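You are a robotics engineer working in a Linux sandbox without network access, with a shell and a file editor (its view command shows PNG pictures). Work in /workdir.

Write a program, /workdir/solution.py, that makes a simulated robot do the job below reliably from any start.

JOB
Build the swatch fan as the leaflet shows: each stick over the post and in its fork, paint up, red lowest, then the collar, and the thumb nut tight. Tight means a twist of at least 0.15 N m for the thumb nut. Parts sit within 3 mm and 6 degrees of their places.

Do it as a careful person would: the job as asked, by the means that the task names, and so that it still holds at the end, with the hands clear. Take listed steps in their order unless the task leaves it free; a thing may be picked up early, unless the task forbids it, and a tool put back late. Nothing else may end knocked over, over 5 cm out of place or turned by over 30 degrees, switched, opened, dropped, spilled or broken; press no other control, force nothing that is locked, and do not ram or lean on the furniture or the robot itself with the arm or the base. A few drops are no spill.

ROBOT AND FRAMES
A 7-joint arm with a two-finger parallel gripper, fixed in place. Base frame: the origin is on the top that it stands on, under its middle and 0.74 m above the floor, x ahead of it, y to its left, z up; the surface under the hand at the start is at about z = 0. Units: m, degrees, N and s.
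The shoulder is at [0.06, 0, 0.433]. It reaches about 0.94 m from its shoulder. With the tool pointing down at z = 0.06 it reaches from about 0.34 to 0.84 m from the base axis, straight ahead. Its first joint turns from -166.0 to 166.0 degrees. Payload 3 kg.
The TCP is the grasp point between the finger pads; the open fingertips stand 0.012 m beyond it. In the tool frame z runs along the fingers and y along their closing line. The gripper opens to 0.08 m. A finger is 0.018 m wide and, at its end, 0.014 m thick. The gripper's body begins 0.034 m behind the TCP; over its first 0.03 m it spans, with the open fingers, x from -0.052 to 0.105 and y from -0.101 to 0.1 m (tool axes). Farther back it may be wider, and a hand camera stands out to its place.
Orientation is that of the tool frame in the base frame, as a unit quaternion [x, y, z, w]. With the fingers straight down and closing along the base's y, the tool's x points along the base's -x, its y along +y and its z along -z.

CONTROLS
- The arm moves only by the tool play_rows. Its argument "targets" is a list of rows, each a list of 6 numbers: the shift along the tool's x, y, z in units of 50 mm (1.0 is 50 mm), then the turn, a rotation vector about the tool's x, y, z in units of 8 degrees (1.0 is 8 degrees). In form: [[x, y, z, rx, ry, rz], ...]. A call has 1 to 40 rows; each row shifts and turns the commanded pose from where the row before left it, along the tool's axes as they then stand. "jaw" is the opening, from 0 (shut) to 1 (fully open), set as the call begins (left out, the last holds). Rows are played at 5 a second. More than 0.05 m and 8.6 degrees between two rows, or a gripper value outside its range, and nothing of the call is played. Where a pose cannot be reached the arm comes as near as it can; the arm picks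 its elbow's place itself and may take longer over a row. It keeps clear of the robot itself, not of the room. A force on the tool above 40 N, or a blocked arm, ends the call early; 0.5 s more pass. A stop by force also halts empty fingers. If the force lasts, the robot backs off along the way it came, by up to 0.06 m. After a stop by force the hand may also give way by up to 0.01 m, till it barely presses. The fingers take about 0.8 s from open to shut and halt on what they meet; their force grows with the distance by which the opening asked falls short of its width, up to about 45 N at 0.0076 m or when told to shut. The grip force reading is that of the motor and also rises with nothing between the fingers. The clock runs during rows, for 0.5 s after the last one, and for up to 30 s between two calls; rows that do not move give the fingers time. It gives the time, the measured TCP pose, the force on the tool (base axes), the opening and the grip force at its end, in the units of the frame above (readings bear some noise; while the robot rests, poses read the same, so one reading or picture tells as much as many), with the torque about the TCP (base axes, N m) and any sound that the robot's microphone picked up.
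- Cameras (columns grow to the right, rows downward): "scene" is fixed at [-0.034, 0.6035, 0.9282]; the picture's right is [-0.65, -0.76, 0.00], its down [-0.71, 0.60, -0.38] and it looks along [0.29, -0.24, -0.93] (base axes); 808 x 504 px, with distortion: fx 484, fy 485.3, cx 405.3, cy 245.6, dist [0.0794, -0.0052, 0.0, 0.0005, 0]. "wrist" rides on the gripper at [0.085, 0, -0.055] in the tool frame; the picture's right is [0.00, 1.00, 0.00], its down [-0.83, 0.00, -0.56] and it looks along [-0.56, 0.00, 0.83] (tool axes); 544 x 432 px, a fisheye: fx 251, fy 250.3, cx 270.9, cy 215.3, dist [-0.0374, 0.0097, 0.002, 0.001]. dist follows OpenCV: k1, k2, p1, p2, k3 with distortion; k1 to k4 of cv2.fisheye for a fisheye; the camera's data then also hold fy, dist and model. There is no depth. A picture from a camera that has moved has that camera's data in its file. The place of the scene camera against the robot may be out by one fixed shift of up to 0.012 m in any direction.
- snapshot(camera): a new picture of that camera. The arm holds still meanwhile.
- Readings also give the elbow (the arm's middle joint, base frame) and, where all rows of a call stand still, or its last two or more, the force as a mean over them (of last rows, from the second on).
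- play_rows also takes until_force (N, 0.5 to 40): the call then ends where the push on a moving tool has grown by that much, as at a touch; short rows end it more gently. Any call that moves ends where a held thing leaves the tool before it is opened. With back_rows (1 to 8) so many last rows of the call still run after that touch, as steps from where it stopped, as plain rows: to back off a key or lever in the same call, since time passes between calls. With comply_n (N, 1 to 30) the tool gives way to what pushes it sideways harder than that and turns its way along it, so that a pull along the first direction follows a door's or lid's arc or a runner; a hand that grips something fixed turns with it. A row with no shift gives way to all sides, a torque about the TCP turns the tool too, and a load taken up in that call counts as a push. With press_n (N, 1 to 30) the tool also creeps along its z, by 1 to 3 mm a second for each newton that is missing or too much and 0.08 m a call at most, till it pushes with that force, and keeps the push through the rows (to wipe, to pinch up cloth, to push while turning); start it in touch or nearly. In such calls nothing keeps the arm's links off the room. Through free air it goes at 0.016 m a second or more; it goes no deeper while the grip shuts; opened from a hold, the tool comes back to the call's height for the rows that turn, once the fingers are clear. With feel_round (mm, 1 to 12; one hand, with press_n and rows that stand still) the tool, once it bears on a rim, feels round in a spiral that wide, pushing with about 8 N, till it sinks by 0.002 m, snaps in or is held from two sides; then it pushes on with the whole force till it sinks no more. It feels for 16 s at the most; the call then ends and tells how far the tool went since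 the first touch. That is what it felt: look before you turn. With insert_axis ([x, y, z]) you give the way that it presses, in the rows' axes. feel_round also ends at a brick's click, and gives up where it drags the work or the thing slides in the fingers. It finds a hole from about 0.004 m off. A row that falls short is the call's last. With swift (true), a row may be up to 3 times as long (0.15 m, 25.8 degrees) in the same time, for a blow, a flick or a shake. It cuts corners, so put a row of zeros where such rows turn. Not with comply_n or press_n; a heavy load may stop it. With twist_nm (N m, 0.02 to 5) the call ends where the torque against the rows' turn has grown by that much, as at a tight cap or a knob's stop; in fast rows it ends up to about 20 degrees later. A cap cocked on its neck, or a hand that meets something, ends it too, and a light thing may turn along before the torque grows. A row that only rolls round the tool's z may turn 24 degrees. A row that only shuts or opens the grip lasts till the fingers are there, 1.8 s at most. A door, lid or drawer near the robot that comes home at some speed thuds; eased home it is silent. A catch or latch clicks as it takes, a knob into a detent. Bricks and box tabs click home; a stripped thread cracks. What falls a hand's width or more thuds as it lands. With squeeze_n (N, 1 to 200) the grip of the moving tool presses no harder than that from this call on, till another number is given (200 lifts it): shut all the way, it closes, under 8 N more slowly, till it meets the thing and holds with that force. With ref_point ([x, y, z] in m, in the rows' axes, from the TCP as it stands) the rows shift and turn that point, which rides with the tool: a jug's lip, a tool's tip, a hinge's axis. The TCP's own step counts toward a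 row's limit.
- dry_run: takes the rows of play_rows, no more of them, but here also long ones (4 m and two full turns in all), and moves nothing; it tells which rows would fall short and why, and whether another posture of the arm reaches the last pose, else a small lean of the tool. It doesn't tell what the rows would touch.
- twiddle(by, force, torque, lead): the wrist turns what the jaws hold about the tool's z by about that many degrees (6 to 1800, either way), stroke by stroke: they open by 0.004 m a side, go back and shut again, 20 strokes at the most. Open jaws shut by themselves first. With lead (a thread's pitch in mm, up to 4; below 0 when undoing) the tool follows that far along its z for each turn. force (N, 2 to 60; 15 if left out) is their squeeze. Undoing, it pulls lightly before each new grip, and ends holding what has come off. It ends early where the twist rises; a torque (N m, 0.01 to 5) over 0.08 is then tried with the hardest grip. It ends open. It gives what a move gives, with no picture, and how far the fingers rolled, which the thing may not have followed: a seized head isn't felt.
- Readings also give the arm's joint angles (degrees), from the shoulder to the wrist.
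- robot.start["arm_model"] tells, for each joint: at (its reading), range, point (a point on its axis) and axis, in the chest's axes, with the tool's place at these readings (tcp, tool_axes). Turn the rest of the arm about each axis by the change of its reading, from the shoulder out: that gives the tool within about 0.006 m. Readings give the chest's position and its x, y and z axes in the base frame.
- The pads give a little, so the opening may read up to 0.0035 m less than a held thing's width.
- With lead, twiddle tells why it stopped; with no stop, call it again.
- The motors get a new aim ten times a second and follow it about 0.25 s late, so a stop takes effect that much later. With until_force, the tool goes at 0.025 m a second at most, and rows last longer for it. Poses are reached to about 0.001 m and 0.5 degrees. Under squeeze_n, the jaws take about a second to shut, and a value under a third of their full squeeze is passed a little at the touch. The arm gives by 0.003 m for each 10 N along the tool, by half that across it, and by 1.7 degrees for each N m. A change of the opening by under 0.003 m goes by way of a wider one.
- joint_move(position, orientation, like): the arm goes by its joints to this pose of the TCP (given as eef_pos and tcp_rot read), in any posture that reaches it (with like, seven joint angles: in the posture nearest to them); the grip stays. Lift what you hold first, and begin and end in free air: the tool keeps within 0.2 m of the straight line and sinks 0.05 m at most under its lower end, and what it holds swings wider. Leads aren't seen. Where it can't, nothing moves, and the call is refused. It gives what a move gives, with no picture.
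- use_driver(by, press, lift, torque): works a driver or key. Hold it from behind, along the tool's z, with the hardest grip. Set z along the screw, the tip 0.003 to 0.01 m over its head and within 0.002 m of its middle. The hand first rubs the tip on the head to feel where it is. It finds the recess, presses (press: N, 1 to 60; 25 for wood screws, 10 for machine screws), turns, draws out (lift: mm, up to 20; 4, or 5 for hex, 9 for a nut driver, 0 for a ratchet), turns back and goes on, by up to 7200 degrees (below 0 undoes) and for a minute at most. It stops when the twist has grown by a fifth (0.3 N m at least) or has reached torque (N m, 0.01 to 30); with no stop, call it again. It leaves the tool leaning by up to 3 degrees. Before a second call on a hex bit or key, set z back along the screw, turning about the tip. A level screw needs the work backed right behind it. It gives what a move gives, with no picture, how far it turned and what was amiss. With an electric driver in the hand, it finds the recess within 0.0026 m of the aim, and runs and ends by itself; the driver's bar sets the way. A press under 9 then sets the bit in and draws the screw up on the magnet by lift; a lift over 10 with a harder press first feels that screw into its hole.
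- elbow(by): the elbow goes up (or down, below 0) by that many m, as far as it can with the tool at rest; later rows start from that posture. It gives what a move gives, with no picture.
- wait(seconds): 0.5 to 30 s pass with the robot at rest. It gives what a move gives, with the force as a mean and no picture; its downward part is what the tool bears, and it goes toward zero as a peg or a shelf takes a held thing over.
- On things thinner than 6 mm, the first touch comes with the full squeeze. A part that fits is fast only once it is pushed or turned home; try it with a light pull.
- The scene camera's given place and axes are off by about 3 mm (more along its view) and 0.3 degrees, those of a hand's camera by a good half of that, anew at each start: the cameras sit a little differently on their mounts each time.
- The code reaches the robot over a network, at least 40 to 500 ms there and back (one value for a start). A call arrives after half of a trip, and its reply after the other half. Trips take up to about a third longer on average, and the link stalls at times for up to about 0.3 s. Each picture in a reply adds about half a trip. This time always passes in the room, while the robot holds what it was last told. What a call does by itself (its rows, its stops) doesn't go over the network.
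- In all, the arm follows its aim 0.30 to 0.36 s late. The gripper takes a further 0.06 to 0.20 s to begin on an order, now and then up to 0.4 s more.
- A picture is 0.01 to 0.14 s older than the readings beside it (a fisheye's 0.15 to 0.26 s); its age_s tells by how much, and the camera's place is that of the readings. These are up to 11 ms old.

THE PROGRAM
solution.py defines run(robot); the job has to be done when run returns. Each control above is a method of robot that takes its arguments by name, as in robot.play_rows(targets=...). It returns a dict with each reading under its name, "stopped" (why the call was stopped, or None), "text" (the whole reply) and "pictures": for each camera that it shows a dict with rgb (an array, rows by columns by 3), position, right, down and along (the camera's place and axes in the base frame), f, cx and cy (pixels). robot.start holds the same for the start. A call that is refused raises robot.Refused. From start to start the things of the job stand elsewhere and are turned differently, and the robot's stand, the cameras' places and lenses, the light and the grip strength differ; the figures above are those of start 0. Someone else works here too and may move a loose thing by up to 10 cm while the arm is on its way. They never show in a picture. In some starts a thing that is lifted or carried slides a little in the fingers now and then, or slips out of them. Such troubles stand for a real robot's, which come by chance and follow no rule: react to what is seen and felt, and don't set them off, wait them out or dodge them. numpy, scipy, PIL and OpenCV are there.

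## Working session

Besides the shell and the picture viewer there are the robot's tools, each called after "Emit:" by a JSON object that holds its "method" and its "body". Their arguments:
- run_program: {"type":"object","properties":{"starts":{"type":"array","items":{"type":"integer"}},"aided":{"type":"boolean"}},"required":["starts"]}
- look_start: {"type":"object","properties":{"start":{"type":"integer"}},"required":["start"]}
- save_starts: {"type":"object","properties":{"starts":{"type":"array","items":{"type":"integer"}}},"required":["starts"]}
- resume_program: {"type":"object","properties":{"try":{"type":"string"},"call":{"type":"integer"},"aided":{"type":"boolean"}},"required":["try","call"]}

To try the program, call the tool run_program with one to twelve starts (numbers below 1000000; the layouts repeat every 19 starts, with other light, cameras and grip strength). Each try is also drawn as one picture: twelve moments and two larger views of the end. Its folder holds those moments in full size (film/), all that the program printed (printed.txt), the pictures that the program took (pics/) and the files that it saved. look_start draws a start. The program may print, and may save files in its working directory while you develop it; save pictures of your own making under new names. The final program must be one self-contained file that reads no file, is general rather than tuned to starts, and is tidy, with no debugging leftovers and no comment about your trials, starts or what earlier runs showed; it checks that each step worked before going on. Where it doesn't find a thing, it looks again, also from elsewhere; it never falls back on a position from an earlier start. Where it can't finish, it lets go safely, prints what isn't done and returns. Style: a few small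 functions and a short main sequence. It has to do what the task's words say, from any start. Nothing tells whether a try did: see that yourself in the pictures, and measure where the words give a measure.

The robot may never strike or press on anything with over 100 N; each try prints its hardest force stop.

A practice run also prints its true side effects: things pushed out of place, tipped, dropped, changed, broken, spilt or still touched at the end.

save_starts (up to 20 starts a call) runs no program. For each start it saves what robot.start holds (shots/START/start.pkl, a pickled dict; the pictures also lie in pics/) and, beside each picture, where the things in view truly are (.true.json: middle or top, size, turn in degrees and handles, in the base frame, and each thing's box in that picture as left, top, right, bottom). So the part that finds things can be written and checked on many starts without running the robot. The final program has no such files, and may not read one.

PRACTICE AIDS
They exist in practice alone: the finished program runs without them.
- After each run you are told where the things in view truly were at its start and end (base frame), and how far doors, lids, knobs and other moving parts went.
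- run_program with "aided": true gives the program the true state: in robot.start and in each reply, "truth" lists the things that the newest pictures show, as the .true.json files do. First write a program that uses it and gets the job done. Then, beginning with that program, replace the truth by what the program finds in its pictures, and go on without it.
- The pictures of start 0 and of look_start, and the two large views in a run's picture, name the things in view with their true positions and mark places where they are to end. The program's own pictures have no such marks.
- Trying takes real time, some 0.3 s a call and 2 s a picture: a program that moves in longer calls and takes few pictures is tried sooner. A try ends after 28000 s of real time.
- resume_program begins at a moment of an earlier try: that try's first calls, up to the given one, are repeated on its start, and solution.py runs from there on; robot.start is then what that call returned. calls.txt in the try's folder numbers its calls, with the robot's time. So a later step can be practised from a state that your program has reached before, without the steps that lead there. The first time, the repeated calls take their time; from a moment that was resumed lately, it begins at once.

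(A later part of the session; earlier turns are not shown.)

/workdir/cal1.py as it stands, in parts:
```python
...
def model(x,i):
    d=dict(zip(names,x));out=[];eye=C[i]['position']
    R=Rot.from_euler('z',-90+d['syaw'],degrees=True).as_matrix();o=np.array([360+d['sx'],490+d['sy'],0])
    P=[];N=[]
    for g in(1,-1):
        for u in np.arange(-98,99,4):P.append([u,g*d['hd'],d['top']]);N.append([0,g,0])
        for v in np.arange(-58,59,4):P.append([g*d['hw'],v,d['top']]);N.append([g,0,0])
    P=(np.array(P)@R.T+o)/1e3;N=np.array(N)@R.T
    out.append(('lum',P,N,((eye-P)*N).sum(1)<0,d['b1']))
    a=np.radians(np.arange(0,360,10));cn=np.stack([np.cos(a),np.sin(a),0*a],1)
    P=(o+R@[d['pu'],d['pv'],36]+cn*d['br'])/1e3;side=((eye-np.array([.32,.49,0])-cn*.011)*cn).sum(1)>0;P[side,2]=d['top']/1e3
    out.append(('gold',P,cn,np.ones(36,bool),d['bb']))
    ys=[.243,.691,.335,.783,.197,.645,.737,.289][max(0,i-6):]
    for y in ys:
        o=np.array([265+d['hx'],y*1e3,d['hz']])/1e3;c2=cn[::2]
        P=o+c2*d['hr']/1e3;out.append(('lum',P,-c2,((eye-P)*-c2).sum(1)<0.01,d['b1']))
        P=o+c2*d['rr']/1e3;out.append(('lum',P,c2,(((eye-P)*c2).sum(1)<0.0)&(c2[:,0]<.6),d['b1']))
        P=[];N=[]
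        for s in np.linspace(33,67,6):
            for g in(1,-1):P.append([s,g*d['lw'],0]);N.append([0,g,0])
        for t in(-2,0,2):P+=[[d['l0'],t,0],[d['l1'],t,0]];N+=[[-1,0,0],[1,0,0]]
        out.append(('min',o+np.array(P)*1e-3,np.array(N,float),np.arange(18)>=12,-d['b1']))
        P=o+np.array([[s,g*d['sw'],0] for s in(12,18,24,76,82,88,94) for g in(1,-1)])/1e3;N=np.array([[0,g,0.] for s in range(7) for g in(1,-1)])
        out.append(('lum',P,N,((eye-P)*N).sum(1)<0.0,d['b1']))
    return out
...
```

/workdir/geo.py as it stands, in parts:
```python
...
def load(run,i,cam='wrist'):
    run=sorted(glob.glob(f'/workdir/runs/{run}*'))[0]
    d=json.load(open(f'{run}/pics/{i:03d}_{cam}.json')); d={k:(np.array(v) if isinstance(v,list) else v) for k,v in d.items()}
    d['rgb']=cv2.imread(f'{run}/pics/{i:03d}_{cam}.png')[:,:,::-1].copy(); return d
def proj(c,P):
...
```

View /workdir/v/a1.png

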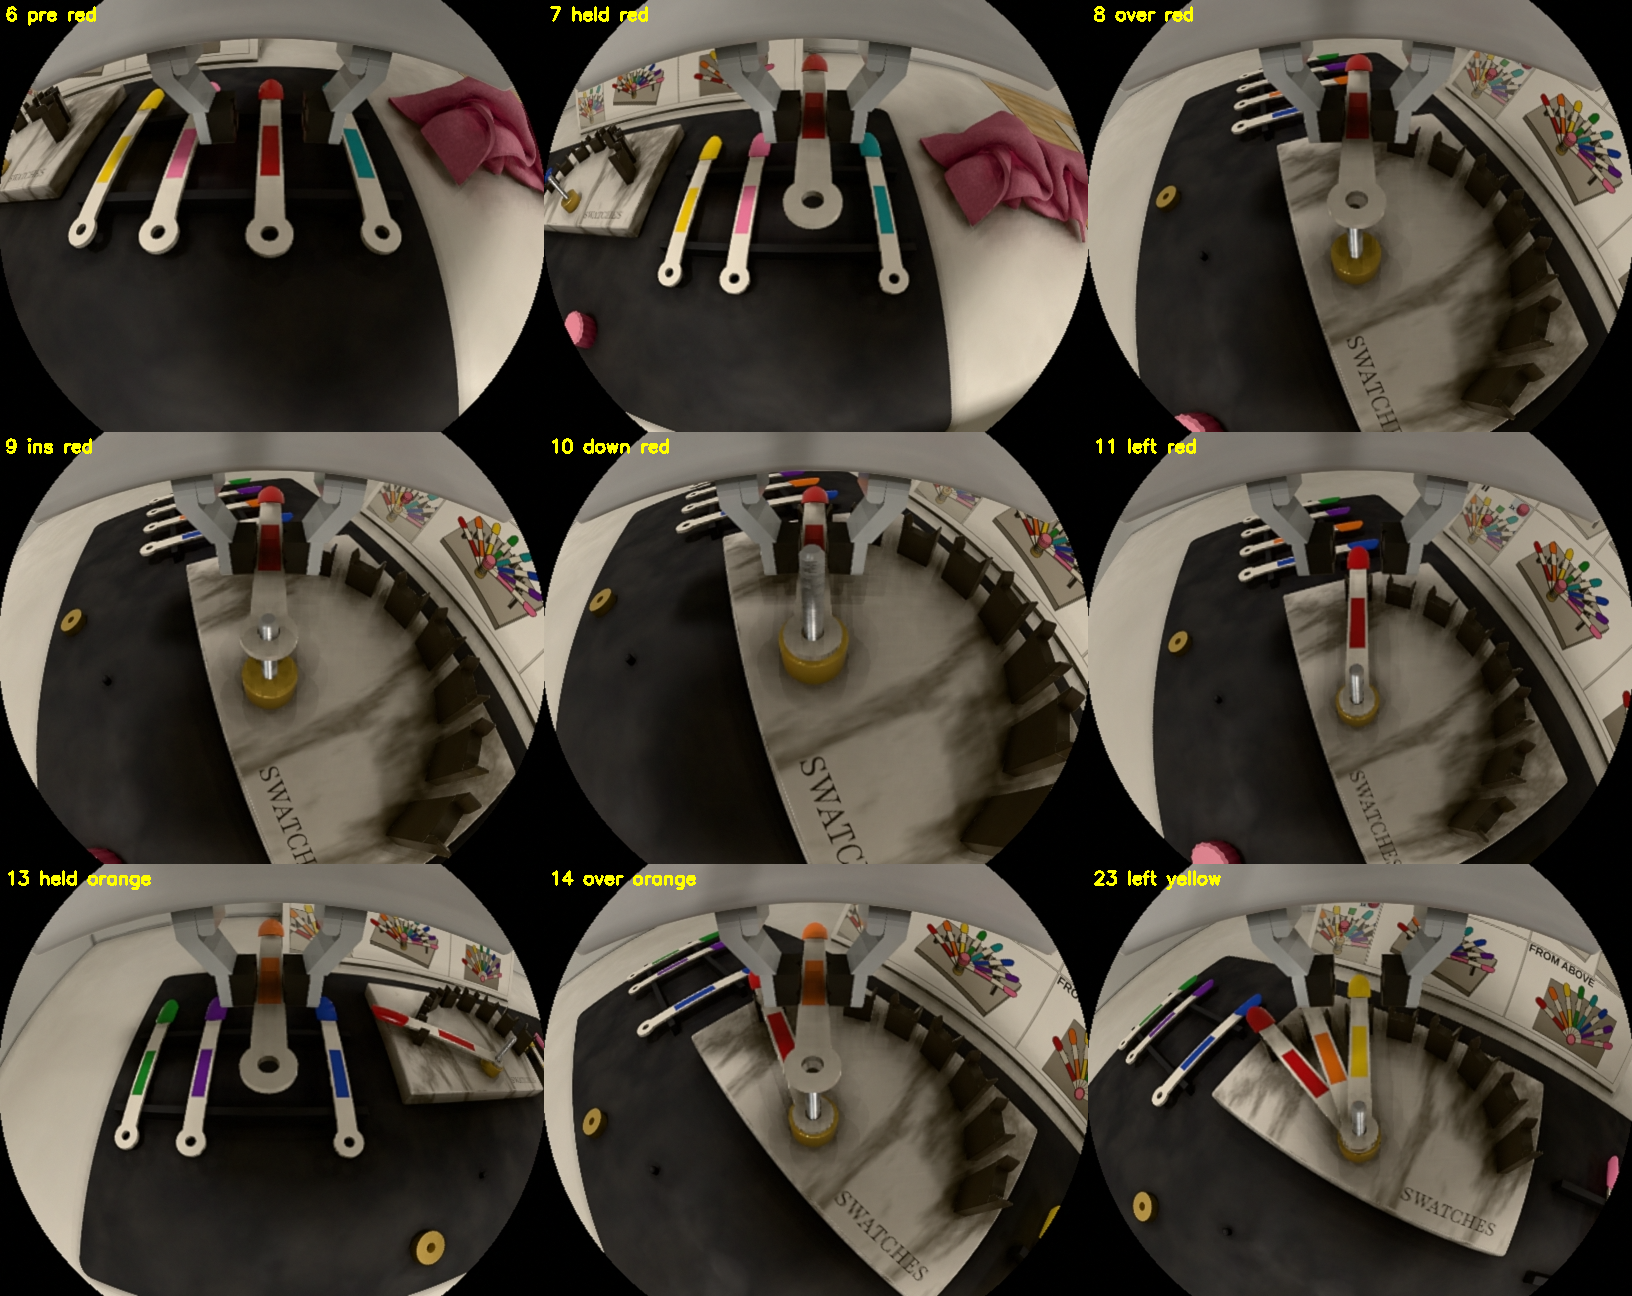

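View /workdir/v/a2.png

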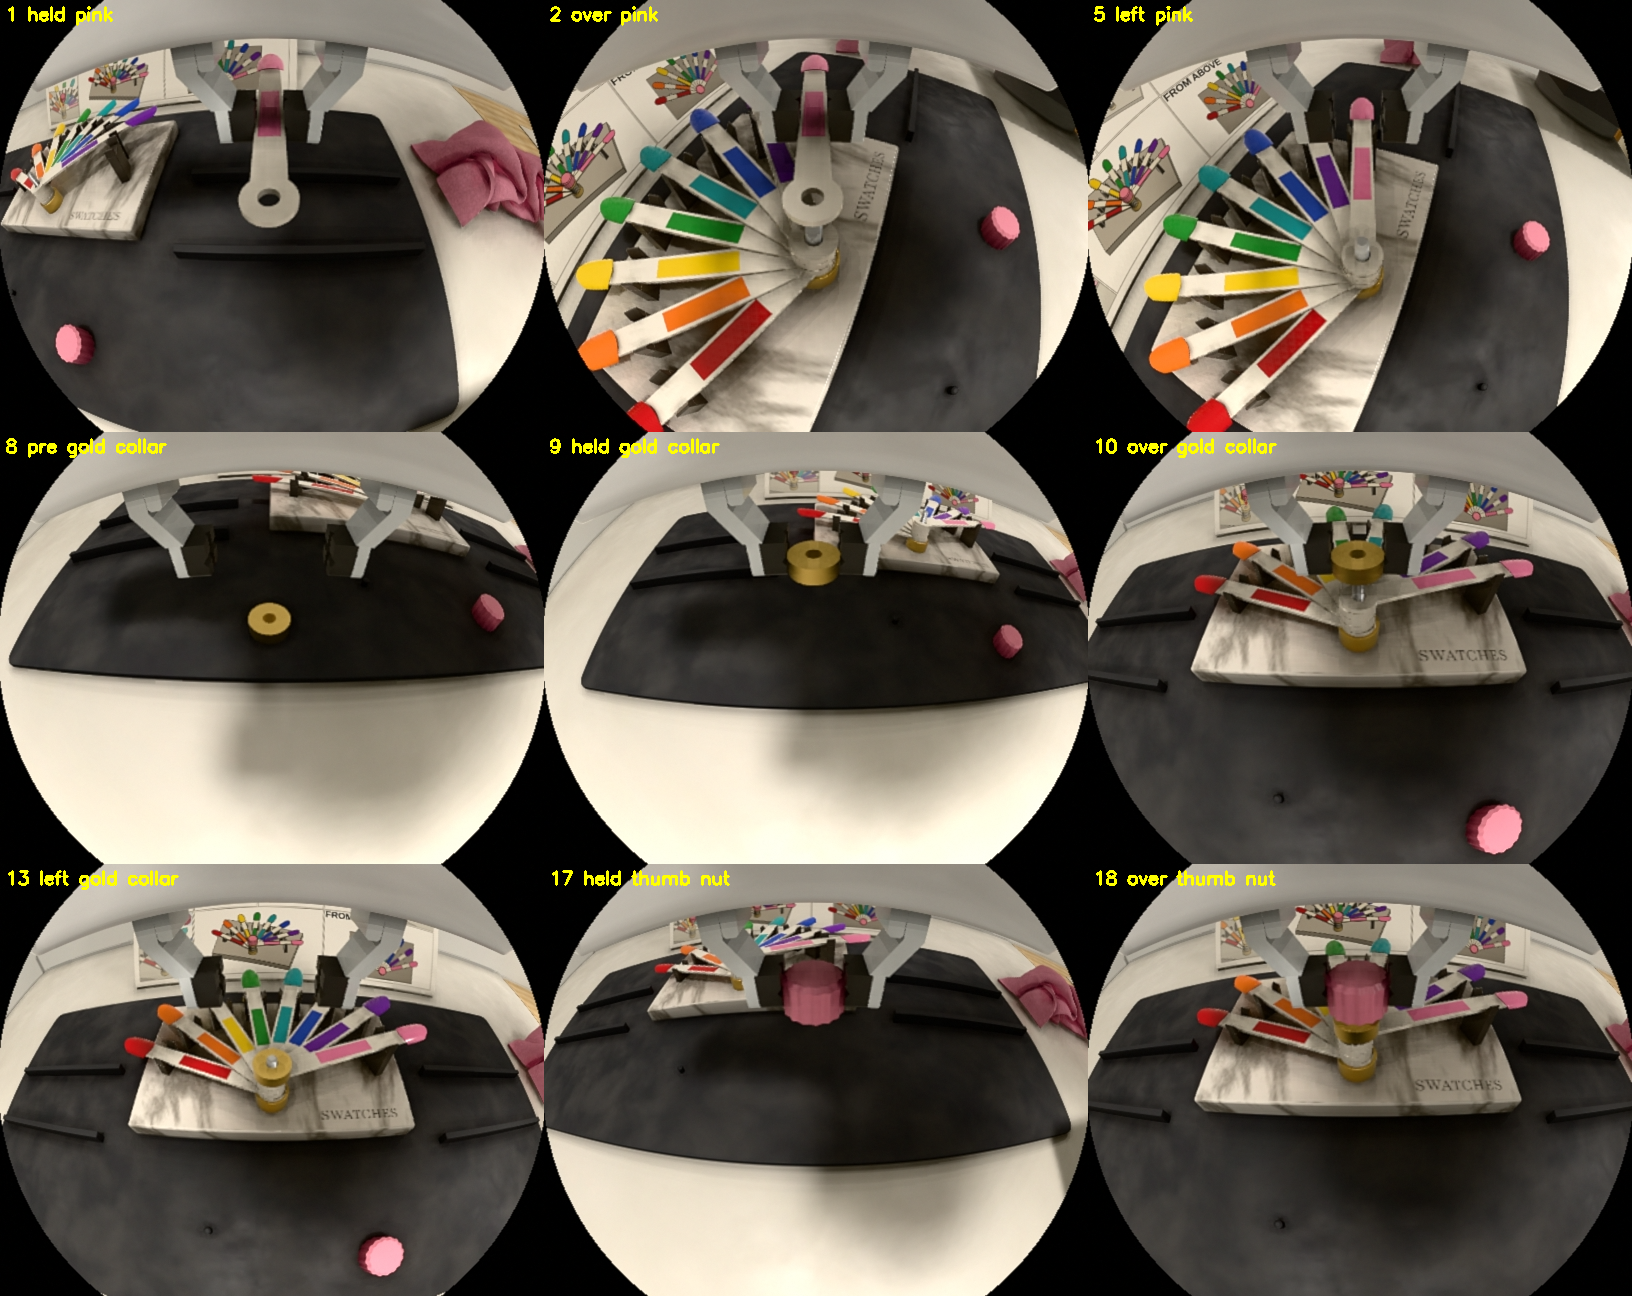

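```bash
cd /workdir && cat > z.py <<'E'
import pickle,cv2,numpy as np
L=lambda r:pickle.load(open(f'runs/{r}/log.pkl','rb'))
a,b,c,d=L('004_start8'),L('006_start8'),L('008_start10'),L('008_start3')
def crop(l,i,x,y,w=130,h=200,s=3): return cv2.resize(l[i][1]['rgb'][::-1,::-1,::-1][y:y+h,x:x+w],None,fx=s,fy=s,interpolation=cv2.INTER_CUBIC)
r1=np.hstack([crop(a,7,205,40),crop(b,1,205,40),crop(b,2,20,170),crop(a,10,400,150)])
f=lambda l,i:cv2.resize(l[i][1]['rgb'][::-1,::-1,::-1],(520,413))
cv2.imwrite('v/a.png',np.vstack([r1,np.hstack([f(c,0),f(c,8),f(c,22)]),np.hstack([f(d,0),f(d,8),f(d,22)])]))
E
python3 z.py
cat > col.py <<'E'
import pickle,json,cv2,numpy as np
from geo import proj
np.set_printoptions(suppress=True,linewidth=200)
from collections import defaultdict
S=defaultdict(list)
for s in range(20):
    c=pickle.load(open(f'shots/{s}/start.pkl','rb'))['pictures']['wrist']; c={k:np.array(v) if isinstance(v,list) else v for k,v in c.items()}
    f=c['rgb'].astype(np.float32); m=(f.min(2)>60)&(f.max(2)<245)
    wb=np.median(f[m]/f[m].mean(1,keepdims=True),0); hsv=cv2.cvtColor(f/wb/255,cv2.COLOR_RGB2HSV)
    print(s,wb.round(2),end='; ')
    for t in json.load(open(f'shots/{s}/pics/000_wrist.true.json'))['things']:
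        n=t['name']; p=np.array(t.get('centre',[0,0,0]),float)
        if 'stick' in n: a=np.radians(t['yaw']+90); p+=0.052*np.array([np.cos(a),np.sin(a),0])
        elif n not in('gold collar','thumb nut','pink towel'): continue
        if n=='gold collar': p+=[0,.007,.004]
        u,v=proj(c,p).round().astype(int)
        if 0<=v<275 and np.hypot(u-271,v-215)<255: S[n].append(hsv[v,u]*[1,100,100])
print()
for n,v in S.items(): print(n,' '.join('%d/%d/%d'%tuple(x) for x in v))
E
python3 col.py
```

```text
0 [1.07 1.01 0.92]; 1 [1.03 1.01 0.96]; 2 [1.   1.02 0.97]; 3 [1.04 1.01 0.95]; 4 [1.05 1.04 0.91]; 5 [1.02 1.01 0.96]; 6 [1.02 1.02 0.96]; 7 [1.02 1.02 0.96]; 8 [1.07 1.02 0.91]; 9 [1.03 1.02 0.95]; 10 [1.04 1.   0.95]; 11 [1.03 1.03 0.95]; 12 [1.09 1.02 0.89]; 13 [1.07 1.01 0.92]; 14 [1.08 1.01 0.91]; 15 [1.07 1.02 0.91]; 16 [1.02 1.02 0.97]; 17 [1.08 1.02 0.91]; 18 [1.07 1.01 0.93]; 19 [1.11 1.01 0.87]; 
red swatch stick 357/96/51 356/94/55 354/64/64 357/96/58 358/91/41 355/96/59 355/96/59 359/91/49 355/93/56 357/91/42 358/85/66 0/92/47 357/77/43 359/89/49 0/83/41 356/97/51 1/86/61 358/81/46 359/94/53
orange swatch stick 27/94/71 27/89/70 27/94/79 26/89/75 24/76/56 25/78/70 27/91/76 27/95/72 27/95/77 22/82/41 27/93/91 28/97/73 27/96/70
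yellow swatch stick 51/99/69 50/97/73 49/72/84 51/98/78 50/96/55 51/98/80 50/98/78 50/98/72 51/92/74 50/94/57 50/92/94 51/97/70 50/90/72 51/96/65 50/88/64 51/97/75 52/95/92 51/96/73 51/98/62
teal swatch stick 185/96/46 185/94/49 185/95/52 184/93/40 185/97/53 184/98/51 184/92/48 185/92/51 183/90/37 184/80/60 184/89/38 187/59/45 185/86/45 186/62/34 184/94/44 184/80/50 185/75/41 184/94/48
blue swatch stick 222/92/56 221/88/57 221/91/64 222/90/60 224/79/48 223/80/53 223/90/56 222/87/62 223/89/55 223/90/55 226/82/49 222/90/58 225/69/32 223/88/67 222/89/57 223/90/54
pink swatch stick 331/47/69 332/47/72 330/38/87 332/46/78 334/52/52 332/47/79 332/47/78 333/48/68 332/45/75 333/51/53 332/45/92 333/48/68 331/42/71 332/46/66 333/46/68 333/47/73 333/46/89 333/46/74 334/49/64
pink towel 335/33/62 335/33/65 336/34/67 337/70/25 338/38/49 337/35/58
gold collar 42/14/91 44/71/40 46/57/22 42/26/93 45/59/53 44/48/54 43/54/35 46/63/46 34/2/60 44/53/56 42/10/95 45/65/53 44/60/47 45/56/47
green swatch stick 130/81/44 129/78/43 131/68/29 130/63/35 128/76/43 127/36/28 129/83/41 124/81/38
purple swatch stick 273/82/53 272/80/51 271/75/31 271/72/46 273/80/51 272/80/51 266/64/21 273/84/48 274/83/46
thumb nut 341/44/59 337/38/80 340/41/61 337/32/81 341/37/76 341/41/61 337/33/81 344/44/57 343/45/51 343/45/47 340/36/73 338/34/79 345/45/61 342/47/50 340/38/60
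```

View /workdir/v/a.png

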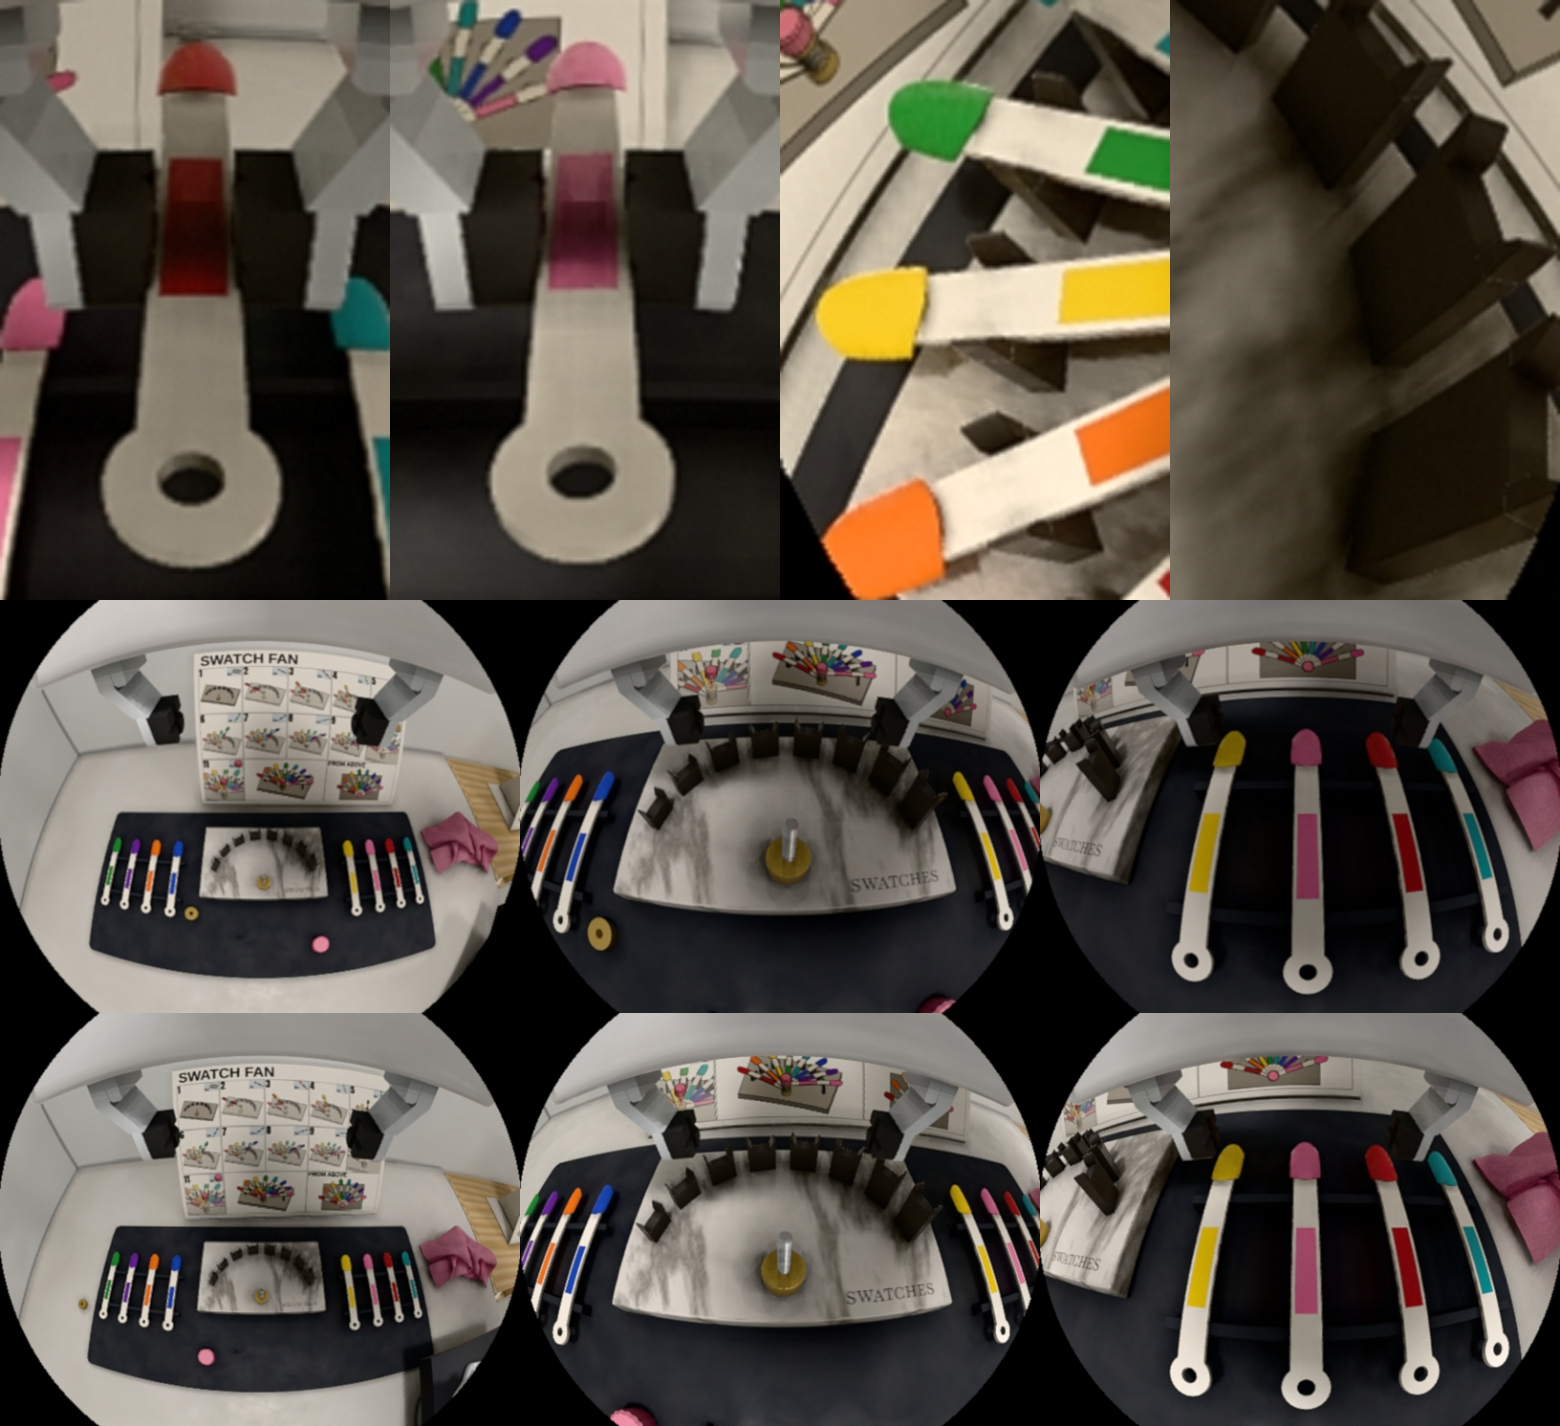

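```bash
cd /workdir && mkdir -p src && cat > src/a_vision.py <<'E'
"""Builds the swatch fan: eight sticks over the post, then the collar, then the thumb nut.

Lengths are in mm, angles in degrees, and poses are 4 x 4 matrices in the base frame.
A part's frame lies on its underside, in the middle of its hole; a stick runs along its x.
The stand's frame lies on the table under the post, with x toward the middle of the fan.
"""
import itertools
from collections import namedtuple

import cv2
import numpy as np
from numpy.linalg import inv, norm
from scipy.ndimage import gaussian_filter1d
from scipy.spatial.transform import Rotation


# ---------------------------------------------------------------- geometry

def pose(x=0, y=0, z=0, rx=0, ry=0, rz=0):
    """A shift and a turn (a rotation vector) as a matrix."""
    matrix = np.eye(4)
    matrix[:3, :3] = cv2.Rodrigues(np.radians([rx, ry, rz]))[0]
    matrix[:3, 3] = x, y, z
    return matrix


def apply(frame, points):
    return np.asarray(points, float) @ frame[:3, :3].T + frame[:3, 3]


def turn_of(frame):
    return np.degrees(Rotation.from_matrix(frame[:3, :3]).as_rotvec())


def heading(frame):
    return np.degrees(np.arctan2(frame[1, 0], frame[0, 0]))


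def tilt(frame):
    return np.degrees(np.arccos(min(1, abs(frame[2, 2]))))


def levelled(frame):
    return pose(*frame[:3, 3], rz=heading(frame))


def wrap(angle):
    return (angle + 180) % 360 - 180


# ---------------------------------------------------------------- the kit

def circle(radius, top, foot, painted, count=32):
    """An outline: rows of x, y, outward normal, two heights, and whether paint lies inside.

    The edge shows at `foot` where its wall faces the camera, else at `top`.
    A radius below zero makes a hole.
    """
    angles = np.linspace(0, 2 * np.pi, count, endpoint=False)
    return np.array([(radius * c, radius * s, c, s, top, foot, painted)
                     for c, s in zip(np.cos(angles), np.sin(angles))])


def rectangle(x0, x1, half, top, foot, painted, step):
    xs, ys = (np.linspace(a, b, round((b - a) / step) + 1)[1:-1] for a, b in ((x0, x1), (-half, half)))
    sides = [(x, sign * half, 0, sign) for x in xs for sign in (1, -1)]
    ends = [(x, y, sign, 0) for y in ys for x, sign in ((x1, 1), (x0, -1))]
    return np.array([row + (top, foot, painted) for row in sides + ends])


def stick_outline(l0=30,l1=70,lw=4.5,t0=101,tw=8,tm=113,t1=131,tz=4,rr=9,hr=3.3,sw=6,tz0=4):
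    ring = circle(rr, STICK, STICK, False)
    shaft = rectangle(6, 100, sw, STICK, STICK, False, 8)
    hole = circle(-hr, STICK, np.nan, False, 16)
    label = rectangle(l0, l1, lw, STICK, STICK, True, 2)
    root = rectangle(t0, tm+3, tw, tz0, tz0, True, 3)
    nail = circle(tw, tz, tz, True, 24)
    nail = nail[nail[:, 2] > 0.1] * [(t1-tm)/tw, 1, tw/(t1-tm), 1, 1, 1, 1] + [tm, 0, 0, 0, 0, 0, 0]
    return np.vstack([ring[ring[:, 2] < 0.6], shaft, hole, label, root[root[:, 2] < 1], nail])


STICK = 2.4
STAND_OUTLINE = rectangle(-25, 105, 105, 24, np.nan, False, 4)
BOSS_OUTLINE = circle(11, 36, 24, True)


# ---------------------------------------------------------------- seeing

class View:
    """One picture, white-balanced, with the pose of its camera."""

    def __init__(self, picture):
        self.lens = picture
        self.camera = pose(*np.multiply(picture["position"], 1000))
        self.camera[:3, :3] = np.transpose([picture[axis] for axis in ("right", "down", "along")])
        rgb = np.float32(picture["rgb"])
        greys = rgb[(rgb.min(2) > 40) & (rgb.max(2) < 245)]
        self.rgb = rgb / np.median(greys / greys.mean(1, keepdims=True), 0)
        self.light = self.rgb.mean(2) / 255
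        self.paints = {}
        self.usable = np.ones(self.light.shape, np.float32)
        if picture.get("model") == "fisheye":
            rows, columns = np.indices(self.light.shape)
            self.usable[np.hypot(columns - picture["cx"], rows - picture["cy"]) > 0.48 * rgb.shape[1]] = 0

    def project(self, points, camera=None):
        """The pixels at which points of the base frame show."""
        x, y, z = np.moveaxis(apply(inv(self.camera if camera is None else camera), points), -1, 0)
        lens, k, radius = self.lens, self.lens.get("dist", [0] * 5), np.hypot(x, y) + 1e-9
        if lens.get("model") == "fisheye":
            angle = np.minimum(np.arctan2(radius, z), 1.4)
            scale = angle * np.polyval([k[3], k[2], k[1], k[0], 1], angle ** 2) / radius
        else:
            slope = np.minimum(radius / np.maximum(z, 1), 1.5)
            scale = slope * np.polyval([k[4], k[1], k[0], 1], slope ** 2) / radius
        return np.stack([lens["f"] * x * scale + lens["cx"], lens.get("fy", lens["f"]) * y * scale + lens["cy"]], -1)

    def hide(self, corners):
        """Leaves out what the convex body with these corners covers."""
        cv2.fillConvexPoly(self.usable, cv2.convexHull(np.int32(self.project(corners).round())), 0)

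    def paint(self, hue):
        """How strongly each pixel shows this hue, from 0 to 1."""
        if hue not in self.paints:
            h, s, v = cv2.split(cv2.cvtColor(self.rgb, cv2.COLOR_RGB2HSV))
            self.paints[hue] = s * v / (v + 30) * np.clip(2 - abs(wrap(h - hue)) / 10, 0, 1)
        return self.paints[hue]

    def edges(self, outline, hue, frame, camera, reach):
        """Searches across an outline, `reach` pixels either way, for the edge in the picture.

        Gives, for the points in view: their places on the part, the outline's normals in the
        picture, the edge's pixels (NaN where none is found) and which are edges of paint.
        """
        eye = apply(inv(frame), camera[:3, 3])
        facing = ((eye[:2] - outline[:, :2]) * outline[:, 2:4]).sum(1) > 0
        points = np.c_[outline[:, :2], np.where(facing, outline[:, 5], outline[:, 4])]
        shown = np.isfinite(points[:, 2])
        shown[shown] = sample(self.usable, self.project(apply(frame, points[shown]), camera)[None])[0] > 0.9
        if not shown.any():
            return np.zeros((0, 3)), np.zeros((0, 2)), np.zeros((0, 2)), np.zeros(0, int)
        points, outline = points[shown], outline[shown]
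        pixels = self.project(apply(frame, points), camera)
        along = self.project(apply(frame, points + outline[:, [3, 2, 2]] * [-0.1, 0.1, 0]), camera) - pixels
        normals = along[:, ::-1] * [-1, 1] / norm(along, axis=1, keepdims=True)
        steps = np.arange(-reach - 2, reach + 2.01, 0.125)
        lines = pixels[:, None] + steps[:, None] * normals[:, None]
        painted = outline[:, 6].astype(int)
        profiles = np.where(painted[:, None], sample(self.paint(hue), lines), sample(self.light, lines))
        fall = -8 * gaussian_filter1d(profiles, 6, axis=1, order=1)
        peaks = (fall >= np.roll(fall, 1, 1)) & (fall > np.roll(fall, -1, 1)) & (abs(steps) <= reach) & (fall > 0.025)
        best = (peaks * fall / (1 + (steps / reach) ** 2)).argmax(1)
        found = np.where(peaks.any(1), steps[best], np.nan)
        return points, normals, pixels + found[:, None] * normals, painted


def sample(image, pixels):
    return cv2.remap(image, np.float32(pixels), None, cv2.INTER_CUBIC)


Fit = namedtuple("Fit", "frame support mount bias")


def fit(views, outline, hue, frame, slack, reaches=(8, 4, 2, 1.5), mount_slack=(0,) * 6):
    """Lays an outline on the edges in the views; `slack` is how far each axis may give.

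    The support is the share of the outline in view that ends on an edge.
    """
    scale = np.r_[slack, mount_slack, 0.5, 0.5]
    state = np.zeros(len(scale))

    def misses(state):
        shift, mount, bleed = np.split(state * scale, [6, 12])
        placed, mounted = frame @ pose(*shift), pose(*mount)
        return np.concatenate([
            ((view.project(apply(placed, points), view.camera @ mounted) - found) * normals).sum(1) + bleed[painted]
            for view, (points, normals, found, painted) in zip(views, matches)])

    for reach in reaches:
        shift, mount, _ = np.split(state * scale, [6, 12])
        matches = [view.edges(outline, hue, frame @ pose(*shift), view.camera @ pose(*mount), reach) for view in views]
        miss = misses(state)
        seen = np.isfinite(miss)
        slopes = np.transpose([(misses(state + nudge) - miss)[seen] * 1000 for nudge in np.eye(len(state)) / 1000])
        step = np.zeros(len(state))
        for width in reach * np.array([1, 0.6, 0.4, 0.3, 0.3, 0.3]):
            weighted = slopes.T / (1 + ((miss[seen] + slopes @ step) / width) ** 2)
            step = -np.linalg.solve(weighted @ slopes + np.eye(len(state)), weighted @ miss[seen] + state)
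        state = state + step
    miss = np.nan_to_num(misses(state), nan=9)
    shift, mount, b = np.split(state * scale, [6, 12])
    return Fit(frame @ pose(*shift), (abs(miss) < 1).sum() / max(len(miss), 0.4 * len(outline)), pose(*mount), b)
E
cat > t1.py <<'E'
import sys,pickle,time; sys.path.insert(0,'src')
from a_vision import *
np.set_printoptions(suppress=True,linewidth=200,precision=2)
L=lambda r:pickle.load(open(f'runs/{r}/log.pkl','rb'))
def tool(rep):
    T=pose(*np.multiply(rep['eef_pos'],1000));T[:3,:3]=Rotation.from_quat(rep['tcp_rot']).as_matrix();return T
def box(xs,ys,zs): return np.array(list(itertools.product(xs,ys,zs)),float)
def mk(l):
    v=View(l[1]);v.tool=tool(l[2]);h=l[2]['width']*500
    for g in(1,-1):
        v.hide(apply(v.tool,box((-10,10),(g*(h+1),g*(h+17)),(-12,14))))
        v.hide(apply(v.tool,box((-14,14),(g*(h+8),g*(h+30)),(-36,-10))))
    v.usable[388:]=0
    return v
six=lambda T:np.r_[T[:3,3],turn_of(T)]
def true(l,n):
    t=[t for t in l[3] if t['name'].startswith(n)][0]
    if 'stand' in n: return pose(t['centre'][0]*1e3,t['centre'][1]*1e3,0,rz=t['yaw']+90)@pose(-40)
    if 'stick' in t['name']: return pose(t['centre'][0]*1e3,t['centre'][1]*1e3,t['foot_top_z'][0]*1e3,rz=t['yaw']+90)@pose(-61)
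    return pose(t['centre'][0]*1e3,t['centre'][1]*1e3,t['foot_top_z'][0]*1e3)
SO=np.vstack([STAND_OUTLINE,BOSS_OUTLINE])
if __name__=='__main__':
  for r in('008_start8','008_start10','008_start3'):
    log=L(r);V=[mk(l) for l in log];S=true(log[0],'swatch stand');print(r,six(S),six(inv(V[0].tool)@V[0].camera))
    for ids in(range(11),(0,2,4,6),(1,2,6),(0,1,7,8,9),(3,5,7,9)):
        t=time.time();f=fit([V[i] for i in ids],SO,44,S@pose(1,-1),(9,9,0,0,0,3),(12,8,4,2,1.5),(3,3,3,1,1,1));print(ids,six(inv(S)@f.frame)[[0,1,5]],six(f.mount),round(f.support,2),f.bias,round(time.time()-t,2))
        if len(ids)==11: M=f.mount
    for i in range(11):
        V[i].camera=V[i].camera@M;f=fit([V[i]],SO,44,S,(9,9,9,1,1,3));g=fit([V[i]],STAND_OUTLINE,44,S,(9,9,.3,0,0,3));print('  ',i,six(inv(S)@f.frame),round(f.support,2),f.bias,six(inv(S)@g.frame)[[0,1,2,5]])
E
python3 t1.py
```

```text
008_start8 [320. 490.   0.   0.   0.   0.] [ 85.4    0.8  -55.1  -26.79 -26.75  87.07]
range(0, 11) [-1.07  0.98 -0.22] [-0.85 -2.67 -0.23 -0.11 -0.13  0.14] 0.91 [-0.22  0.39] 0.22
(0, 2, 4, 6) [-1.02  1.24  0.2 ] [-0.63 -2.56 -0.74 -0.15  0.07 -0.18] 0.94 [0.07 0.42] 0.06
(1, 2, 6) [-1.12  1.11 -0.4 ] [-0.81 -2.65  0.   -0.15 -0.23  0.37] 0.95 [-0.27  0.37] 0.04
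(0, 1, 7, 8, 9) [-1.03  0.93  0.14] [-1.24 -2.95 -0.38 -0.16  0.1  -0.21] 0.89 [-0.15  0.01] 0.07
(3, 5, 7, 9) [-1.12  0.79 -0.13] [-0.86 -3.1  -0.2  -0.19 -0.13  0.04] 0.92 [-0.32  0.51] 0.06
   0 [-1.09  0.5  -0.23 -0.07  0.04 -0.22] 0.98 [ 0.01 -0.15] [-1.19  0.45 -0.   -0.19]
   1 [-1.37  1.12 -0.39 -0.08  0.2  -0.33] 0.99 [-0.    0.19] [-1.61  1.06 -0.03 -0.3 ]
   2 [-0.93  0.96 -0.22 -0.07  0.06 -0.03] 0.99 [-0.02  0.9 ] [-0.97  0.78 -0.04 -0.01]
   3 [-1.2   0.94 -0.88  0.   -0.16 -0.14] 0.99 [0.01 0.69] [-1.28  0.88 -0.11 -0.12]
   4 [-0.86  0.98 -0.28  0.06 -0.01 -0.23] 0.92 [-0.04  0.34] [-0.94  1.01 -0.07 -0.23]
   5 [-1.01  0.93  0.15 -0.01  0.11 -0.19] 1.0 [-0.13  0.6 ] [-1.01  0.95  0.03 -0.18]
   6 [-1.23  1.22 -0.47 -0.09 -0.04 -0.22] 0.95 [-0.03  0.43] [-1.32  1.3  -0.06 -0.2 ]
   7 [-0.83  0.58 -0.04  0.04  0.1  -0.24] 0.85 [-0.02  0.02] [-0.86  0.72 -0.05 -0.28]
   8 [-0.75  1.31 -0.15 -0.03  0.05 -0.33] 0.75 [-0.06  0.24] [-1.    1.26 -0.05 -0.37]
   9 [-0.92  1.2  -0.16 -0.03  0.19 -0.29] 0.88 [0.12 0.1 ] [-0.99  1.1  -0.08 -0.26]
   10 [-1.13  0.9  -0.38  0.02 -0.01 -0.17] 0.9 [0.   0.35] [-1.23  0.88 -0.07 -0.16]
008_start10 [572.72 120.28   0.     0.     0.   -45.  ] [ 85.74   0.63 -55.33 -26.84 -26.71  87.13]
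range(0, 11) [-0.46  0.91 -0.14] [ 3.84  0.34  0.46  0.08 -0.08  0.07] 0.91 [0.09 0.35] 0.2
(0, 2, 4, 6) [-0.47  0.8  -0.03] [ 3.78  0.52  0.37  0.07 -0.01 -0.03] 0.94 [0.15 0.35] 0.06
(1, 2, 6) [-0.43  1.   -0.39] [ 3.43  0.77  0.02  0.12 -0.08  0.27] 0.97 [0.38 0.45] 0.04
(0, 1, 7, 8, 9) [-0.43  1.11 -0.  ] [ 3.63  0.04  0.37  0.01  0.07 -0.09] 0.89 [ 0.2  -0.05] 0.07
(3, 5, 7, 9) [-0.5   0.97 -0.18] [ 3.82  0.12  0.75  0.07 -0.08  0.1 ] 0.91 [-0.07  0.35] 0.06
   0 [-0.97  0.67  1.02  0.42  0.2  -0.24] 0.99 [ 0.04 -0.26] [-0.87  0.82  0.01 -0.4 ]
   1 [-0.33  0.99  0.3   0.02 -0.12 -0.21] 1.0 [0.   0.04] [-0.32  1.02  0.02 -0.23]
   2 [-0.74  0.71  0.41  0.06 -0.11 -0.23] 0.94 [-0.13  0.58] [-0.64  0.78  0.03 -0.22]
   3 [-0.43  0.83 -0.39  0.03 -0.11 -0.11] 0.99 [0.22 0.55] [-0.47  0.82 -0.04 -0.1 ]
   4 [-0.62  0.74 -0.07  0.1  -0.   -0.11] 0.92 [0.02 0.27] [-0.64  0.83 -0.01 -0.12]
   5 [-0.44  0.81  0.28  0.05  0.1  -0.12] 0.99 [-0.07  0.51] [-0.45  0.86  0.06 -0.11]
   6 [-0.42  1.01 -0.24  0.09  0.02 -0.17] 0.97 [0.1  0.48] [-0.46  1.23 -0.02 -0.21]
   7 [-0.55  0.99  0.33  0.15  0.03 -0.17] 0.84 [-0.08  0.03] [-0.48  1.23  0.02 -0.24]
   8 [-0.33  1.07  0.08  0.06  0.08 -0.25] 0.73 [-0.01  0.03] [-0.63  1.17 -0.   -0.3 ]
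   9 [-0.36  1.14  0.15 -0.02  0.09 -0.23] 0.88 [ 0.29 -0.  ] [-0.37  1.12  0.05 -0.23]
   10 [-0.33  0.77  0.03  0.07  0.01 -0.09] 0.91 [0.04 0.35] [-0.34  0.87  0.01 -0.1 ]
008_start3 [ 390. -270.    0.   -0.   -0.  -90.] [ 84.2   -0.19 -54.8  -26.82 -26.9   87.06]
range(0, 11) [ 0.61 -0.3  -0.1 ] [ 1.13  0.1  -0.18 -0.08  0.03  0.04] 0.93 [0.02 0.3 ] 0.27
(0, 2, 4, 6) [ 0.73 -0.29  0.2 ] [ 1.22  0.22 -0.13 -0.07  0.19 -0.24] 0.96 [0.08 0.36] 0.09
(1, 2, 6) [ 0.67 -0.38 -0.45] [ 1.22 -0.08  0.33 -0.13 -0.16  0.3 ] 0.97 [-0.1   0.31] 0.06
(0, 1, 7, 8, 9) [ 0.49 -0.3   0.2 ] [ 0.84 -0.13 -0.24 -0.12  0.21 -0.21] 0.9 [ 0.08 -0.04] 0.1
(3, 5, 7, 9) [ 0.51 -0.32 -0.16] [ 1.29  0.15 -0.   -0.03 -0.07  0.08] 0.92 [-0.08  0.32] 0.09
   0 [ 0.64 -0.67  0.69  0.    0.35 -0.21] 0.99 [ 0.   -0.12] [ 0.57 -0.7   0.   -0.2 ]
   1 [ 0.57 -0.24 -0.7  -0.09 -0.06 -0.1 ] 1.0 [0.18 0.1 ] [ 0.39 -0.31 -0.04 -0.07]
   2 [ 0.72 -0.4   0.02 -0.04 -0.09 -0.17] 0.99 [0.05 0.64] [ 0.75 -0.54  0.02 -0.14]
   3 [ 0.71 -0.36 -0.64  0.05 -0.16 -0.07] 0.99 [0.09 0.51] [ 0.64 -0.38 -0.08 -0.06]
   4 [ 0.62 -0.28 -0.04  0.03 -0.06 -0.08] 0.92 [-0.08  0.26] [ 0.62 -0.25 -0.01 -0.08]
   5 [ 0.64 -0.16  0.   -0.04 -0.11 -0.06] 0.99 [-0.08  0.5 ] [ 0.61 -0.16  0.02 -0.05]
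   6 [ 0.68 -0.25  0.01 -0.12 -0.18 -0.14] 0.96 [0.05 0.41] [ 0.7  -0.27  0.02 -0.13]
   7 [ 0.53 -0.37  0.22 -0.    0.01 -0.11] 0.84 [ 0.05 -0.05] [ 0.57 -0.3   0.02 -0.13]
   8 [ 1.12 -0.16 -0.13  0.01 -0.19 -0.14] 0.76 [-0.01  0.02] [ 1.32 -0.13 -0.03 -0.14]
   9 [ 0.54 -0.12 -0.18 -0.06  0.08 -0.11] 0.88 [ 0.26 -0.11] [ 0.46 -0.25 -0.03 -0.08]
   10 [ 0.67 -0.4  -0.17  0.02 -0.11 -0.07] 0.92 [-0.03  0.28] [ 0.65 -0.39 -0.04 -0.06]
```

```bash
cd /workdir && cat > t2.py <<'E'
from t1 import *
def draw(v,items,s=5,pad=12,size=None):
    im=cv2.resize(np.clip(255*(v.rgb/255)**.7,0,255).astype(np.uint8)[:,:,::-1],None,fx=s,fy=s,interpolation=cv2.INTER_CUBIC);A=[]
    for o,h,T in items:
        P,n,f,_=v.edges(o,h,T,v.camera,2);uv=v.project(apply(T,P));A.append(uv)
        for p,q in zip(uv,f):
            cv2.circle(im,tuple(np.int32((p+.5)*s)),1,(255,0,255),-1)
            if np.isfinite(q[0]):cv2.circle(im,tuple(np.int32((q+.5)*s)),1,(0,255,0),-1)
    A=np.vstack(A);lo=np.maximum(A.min(0)-pad,0).astype(int)*s;hi=(A.max(0)+pad).astype(int)*s
    return im[lo[1]:hi[1],lo[0]:hi[0]][::-1,::-1]
def row(ims):
    h=max(i.shape[0] for i in ims);return np.hstack([np.pad(i,((0,h-i.shape[0]),(0,0),(0,0))) for i in ims])
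def col(ims):
    w=max(i.shape[1] for i in ims);return np.vstack([np.pad(i,((0,0),(0,w-i.shape[1]),(0,0))) for i in ims])
H=dict(red=357,orange=27,yellow=50,green=129,teal=185,blue=222,purple=273,pink=332)
def cal(r):
    log=L(r);V=[mk(l) for l in log];S=true(log[0],'swatch stand')
    f=fit(V[:11],SO,44,S,(9,9,0,0,0,3),(12,8,4,2,1.5),(3,3,3,.1,.1,.1))
    for v in V:v.camera=v.camera@f.mount
    return log,V,f
if __name__=='__main__':
    log,V,F=cal('008_start8');ims=[];i2=[]
    for i in(2,4,7,8,9):
        f=fit([V[i]],STAND_OUTLINE,44,F.frame,(9,9,1,0,0,3));i2.append(draw(V[i],[(BOSS_OUTLINE,44,f.frame),(circle(2.2,68,68,0,8),44,f.frame)]))
    for i,n in((20,'orange'),(22,'pink')):
        T=true(log[0],n+' sw');f=fit([V[i]],stick_outline(),H[n],T,(5,5,5,5,5,5));print(six(inv(T)@f.frame),f.support,f.bias);ims.append(draw(V[i],[(stick_outline(),H[n],f.frame)],4))
    lg=L('004_start8')
    for i,l in enumerate(lg):
        if l[0].split()[0] in('pre','held','over') and i>0:
            n=l[0].split()[1];v=mk(l);v.camera=v.camera@F.mount
            try:T=true(l,n+' sw')
            except: continue
            f=fit([v],stick_outline(),H[n],T,(5,5,5,5,5,5));print(l[0],six(inv(T)@f.frame),six(inv(v.tool@pose(ry=180))@f.frame),round(f.support,2),f.bias)
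            if i in(7,13,14):ims.append(draw(v,[(stick_outline(),H[n],f.frame)]))
    cv2.imwrite('v/a.png',col([row(ims),row(i2)]))
E
python3 t2.py
```

```text
[-0.99  1.3   1.01 -0.25 -0.71 -0.14] 0.875 [ 0.09 -0.24]
[-0.86  1.13  0.84 -0.01 -0.57 -0.18] 0.8833333333333333 [0.08 0.02]
pre red [-0.88  0.92  0.33  0.02 -1.08 -0.21] [-39.88   0.68 -31.07   0.13  -1.08  -0.21] 0.86 [ 0.17 -0.39]
held red [-0.78  0.82  0.78 -0.27  0.04 -0.1 ] [-41.18   0.84  -8.62  -0.15   0.04  -0.1 ] 0.72 [ 0.28 -0.62]
over red [ 0.18  1.38 -0.28  3.41 -1.29 -0.25] [-40.37   1.61 -10.14   3.32  -1.23  -0.3 ] 0.68 [ 0.14 -0.36]
pre orange [-0.68  0.87 -0.09 -0.37 -1.22 -0.19] [-40.21   1.45 -30.86  -0.14  -1.34  -0.42] 0.83 [ 0.17 -0.08]
held orange [-1.02  0.81  1.87 -0.75  0.17 -0.11] [-40.78   0.71  -9.49  -0.52  -0.06  -0.34] 0.72 [ 0.1  -0.02]
over orange [-0.38  0.73  3.75  0.21  1.56 -0.24] [-40.19   1.04  -9.42   0.16   1.46  -0.3 ] 0.74 [-0.06 -0.09]
pre yellow [-0.45  1.04  0.1   0.13 -1.16 -0.16] [-40.32   2.08 -31.56   0.24  -1.39  -0.28] 0.83 [ 0.18 -0.14]
held yellow [-1.06  1.21  1.54  0.11  0.09 -0.1 ] [-41.82   1.21  -8.12   0.22  -0.14  -0.22] 0.77 [ 0.12 -0.15]
over yellow [-1.43  1.59  2.66 -1.04  0.78 -0.47] [-42.74   1.45  -6.63  -1.12   0.92  -0.37] 0.7 [-0.01 -0.12]
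pre green [-1.39  0.66  1.57  0.04 -0.39 -0.46] [-44.24  31.32 -71.93   0.03  -0.39  -3.21] 0.77 [ 0.28 -0.75]
held green [-0.98  1.05 -1.04 -0.52 -1.79 -0.52] [ -43.87   32.59 -135.74   -0.56   -1.78   -3.27] 0.75 [ 0.36 -0.96]
over green [-0.41  1.15  0.82  0.8  -0.81 -1.18] [ -41.06  331.74 -167.38    0.59   -0.79  -14.4 ] 0.87 [ 0.25 -0.05]
pre teal [-0.81  0.93  0.55  0.48 -1.27 -0.41] [-73.47  34.19 -83.45   0.44  -1.05  -3.39] 0.89 [ 0.29 -0.68]
held teal [-0.8   1.05 -0.5   0.09 -2.1  -0.55] [ -74.43   34.75 -134.4     0.04   -1.87   -3.53] 0.84 [ 0.29 -0.71]
over teal [-1.39  0.66 -0.5   0.31 -2.41  2.13] [-115.31 -271.01 -166.97    0.22   -2.61    9.24] 0.82 [ 0.29 -0.39]
pre blue [-1.27  0.66  1.56  0.13  0.69  0.04] [-50.06  33.55 -80.8    0.03   0.57  -2.71] 0.89 [ 0.28 -0.54]
held blue [-0.89  1.15 -0.82  0.61 -1.98 -0.41] [ -49.66   33.51 -134.59    0.44   -2.1    -3.15] 0.85 [ 0.34 -0.53]
over blue [-1.05  0.53  0.96 -0.71 -2.51 -1.69] [-202.19  131.03 -165.24   -0.33   -2.63   25.38] 0.83 [ 0.29 -0.38]
pre purple [-1.28  0.86  1.01  0.11 -0.07 -0.08] [-47.19  33.65 -83.69   0.1   -0.07  -3.06] 0.86 [ 0.34 -0.58]
held purple [-0.92  0.95 -0.53  0.22 -2.13 -0.51] [ -45.43   33.66 -135.13    0.16   -2.14   -3.49] 0.83 [ 0.32 -0.57]
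over purple [0. 0. 0. 0. 0. 0.] [-297.74  133.92 -167.38    0.     -0.24   47.13] 0.0 [0. 0.]
pre pink [-0.8   1.35  0.43  1.22 -0.37 -0.18] [-69.03  33.42 -84.1    0.98  -0.4   -2.81] 0.89 [ 0.26 -0.11]
held pink [-0.63  1.37 -0.72  0.31 -1.83 -0.37] [ -67.22   34.04 -135.15    0.03   -1.84   -3.57] 0.88 [ 0.32 -0.1 ]
```

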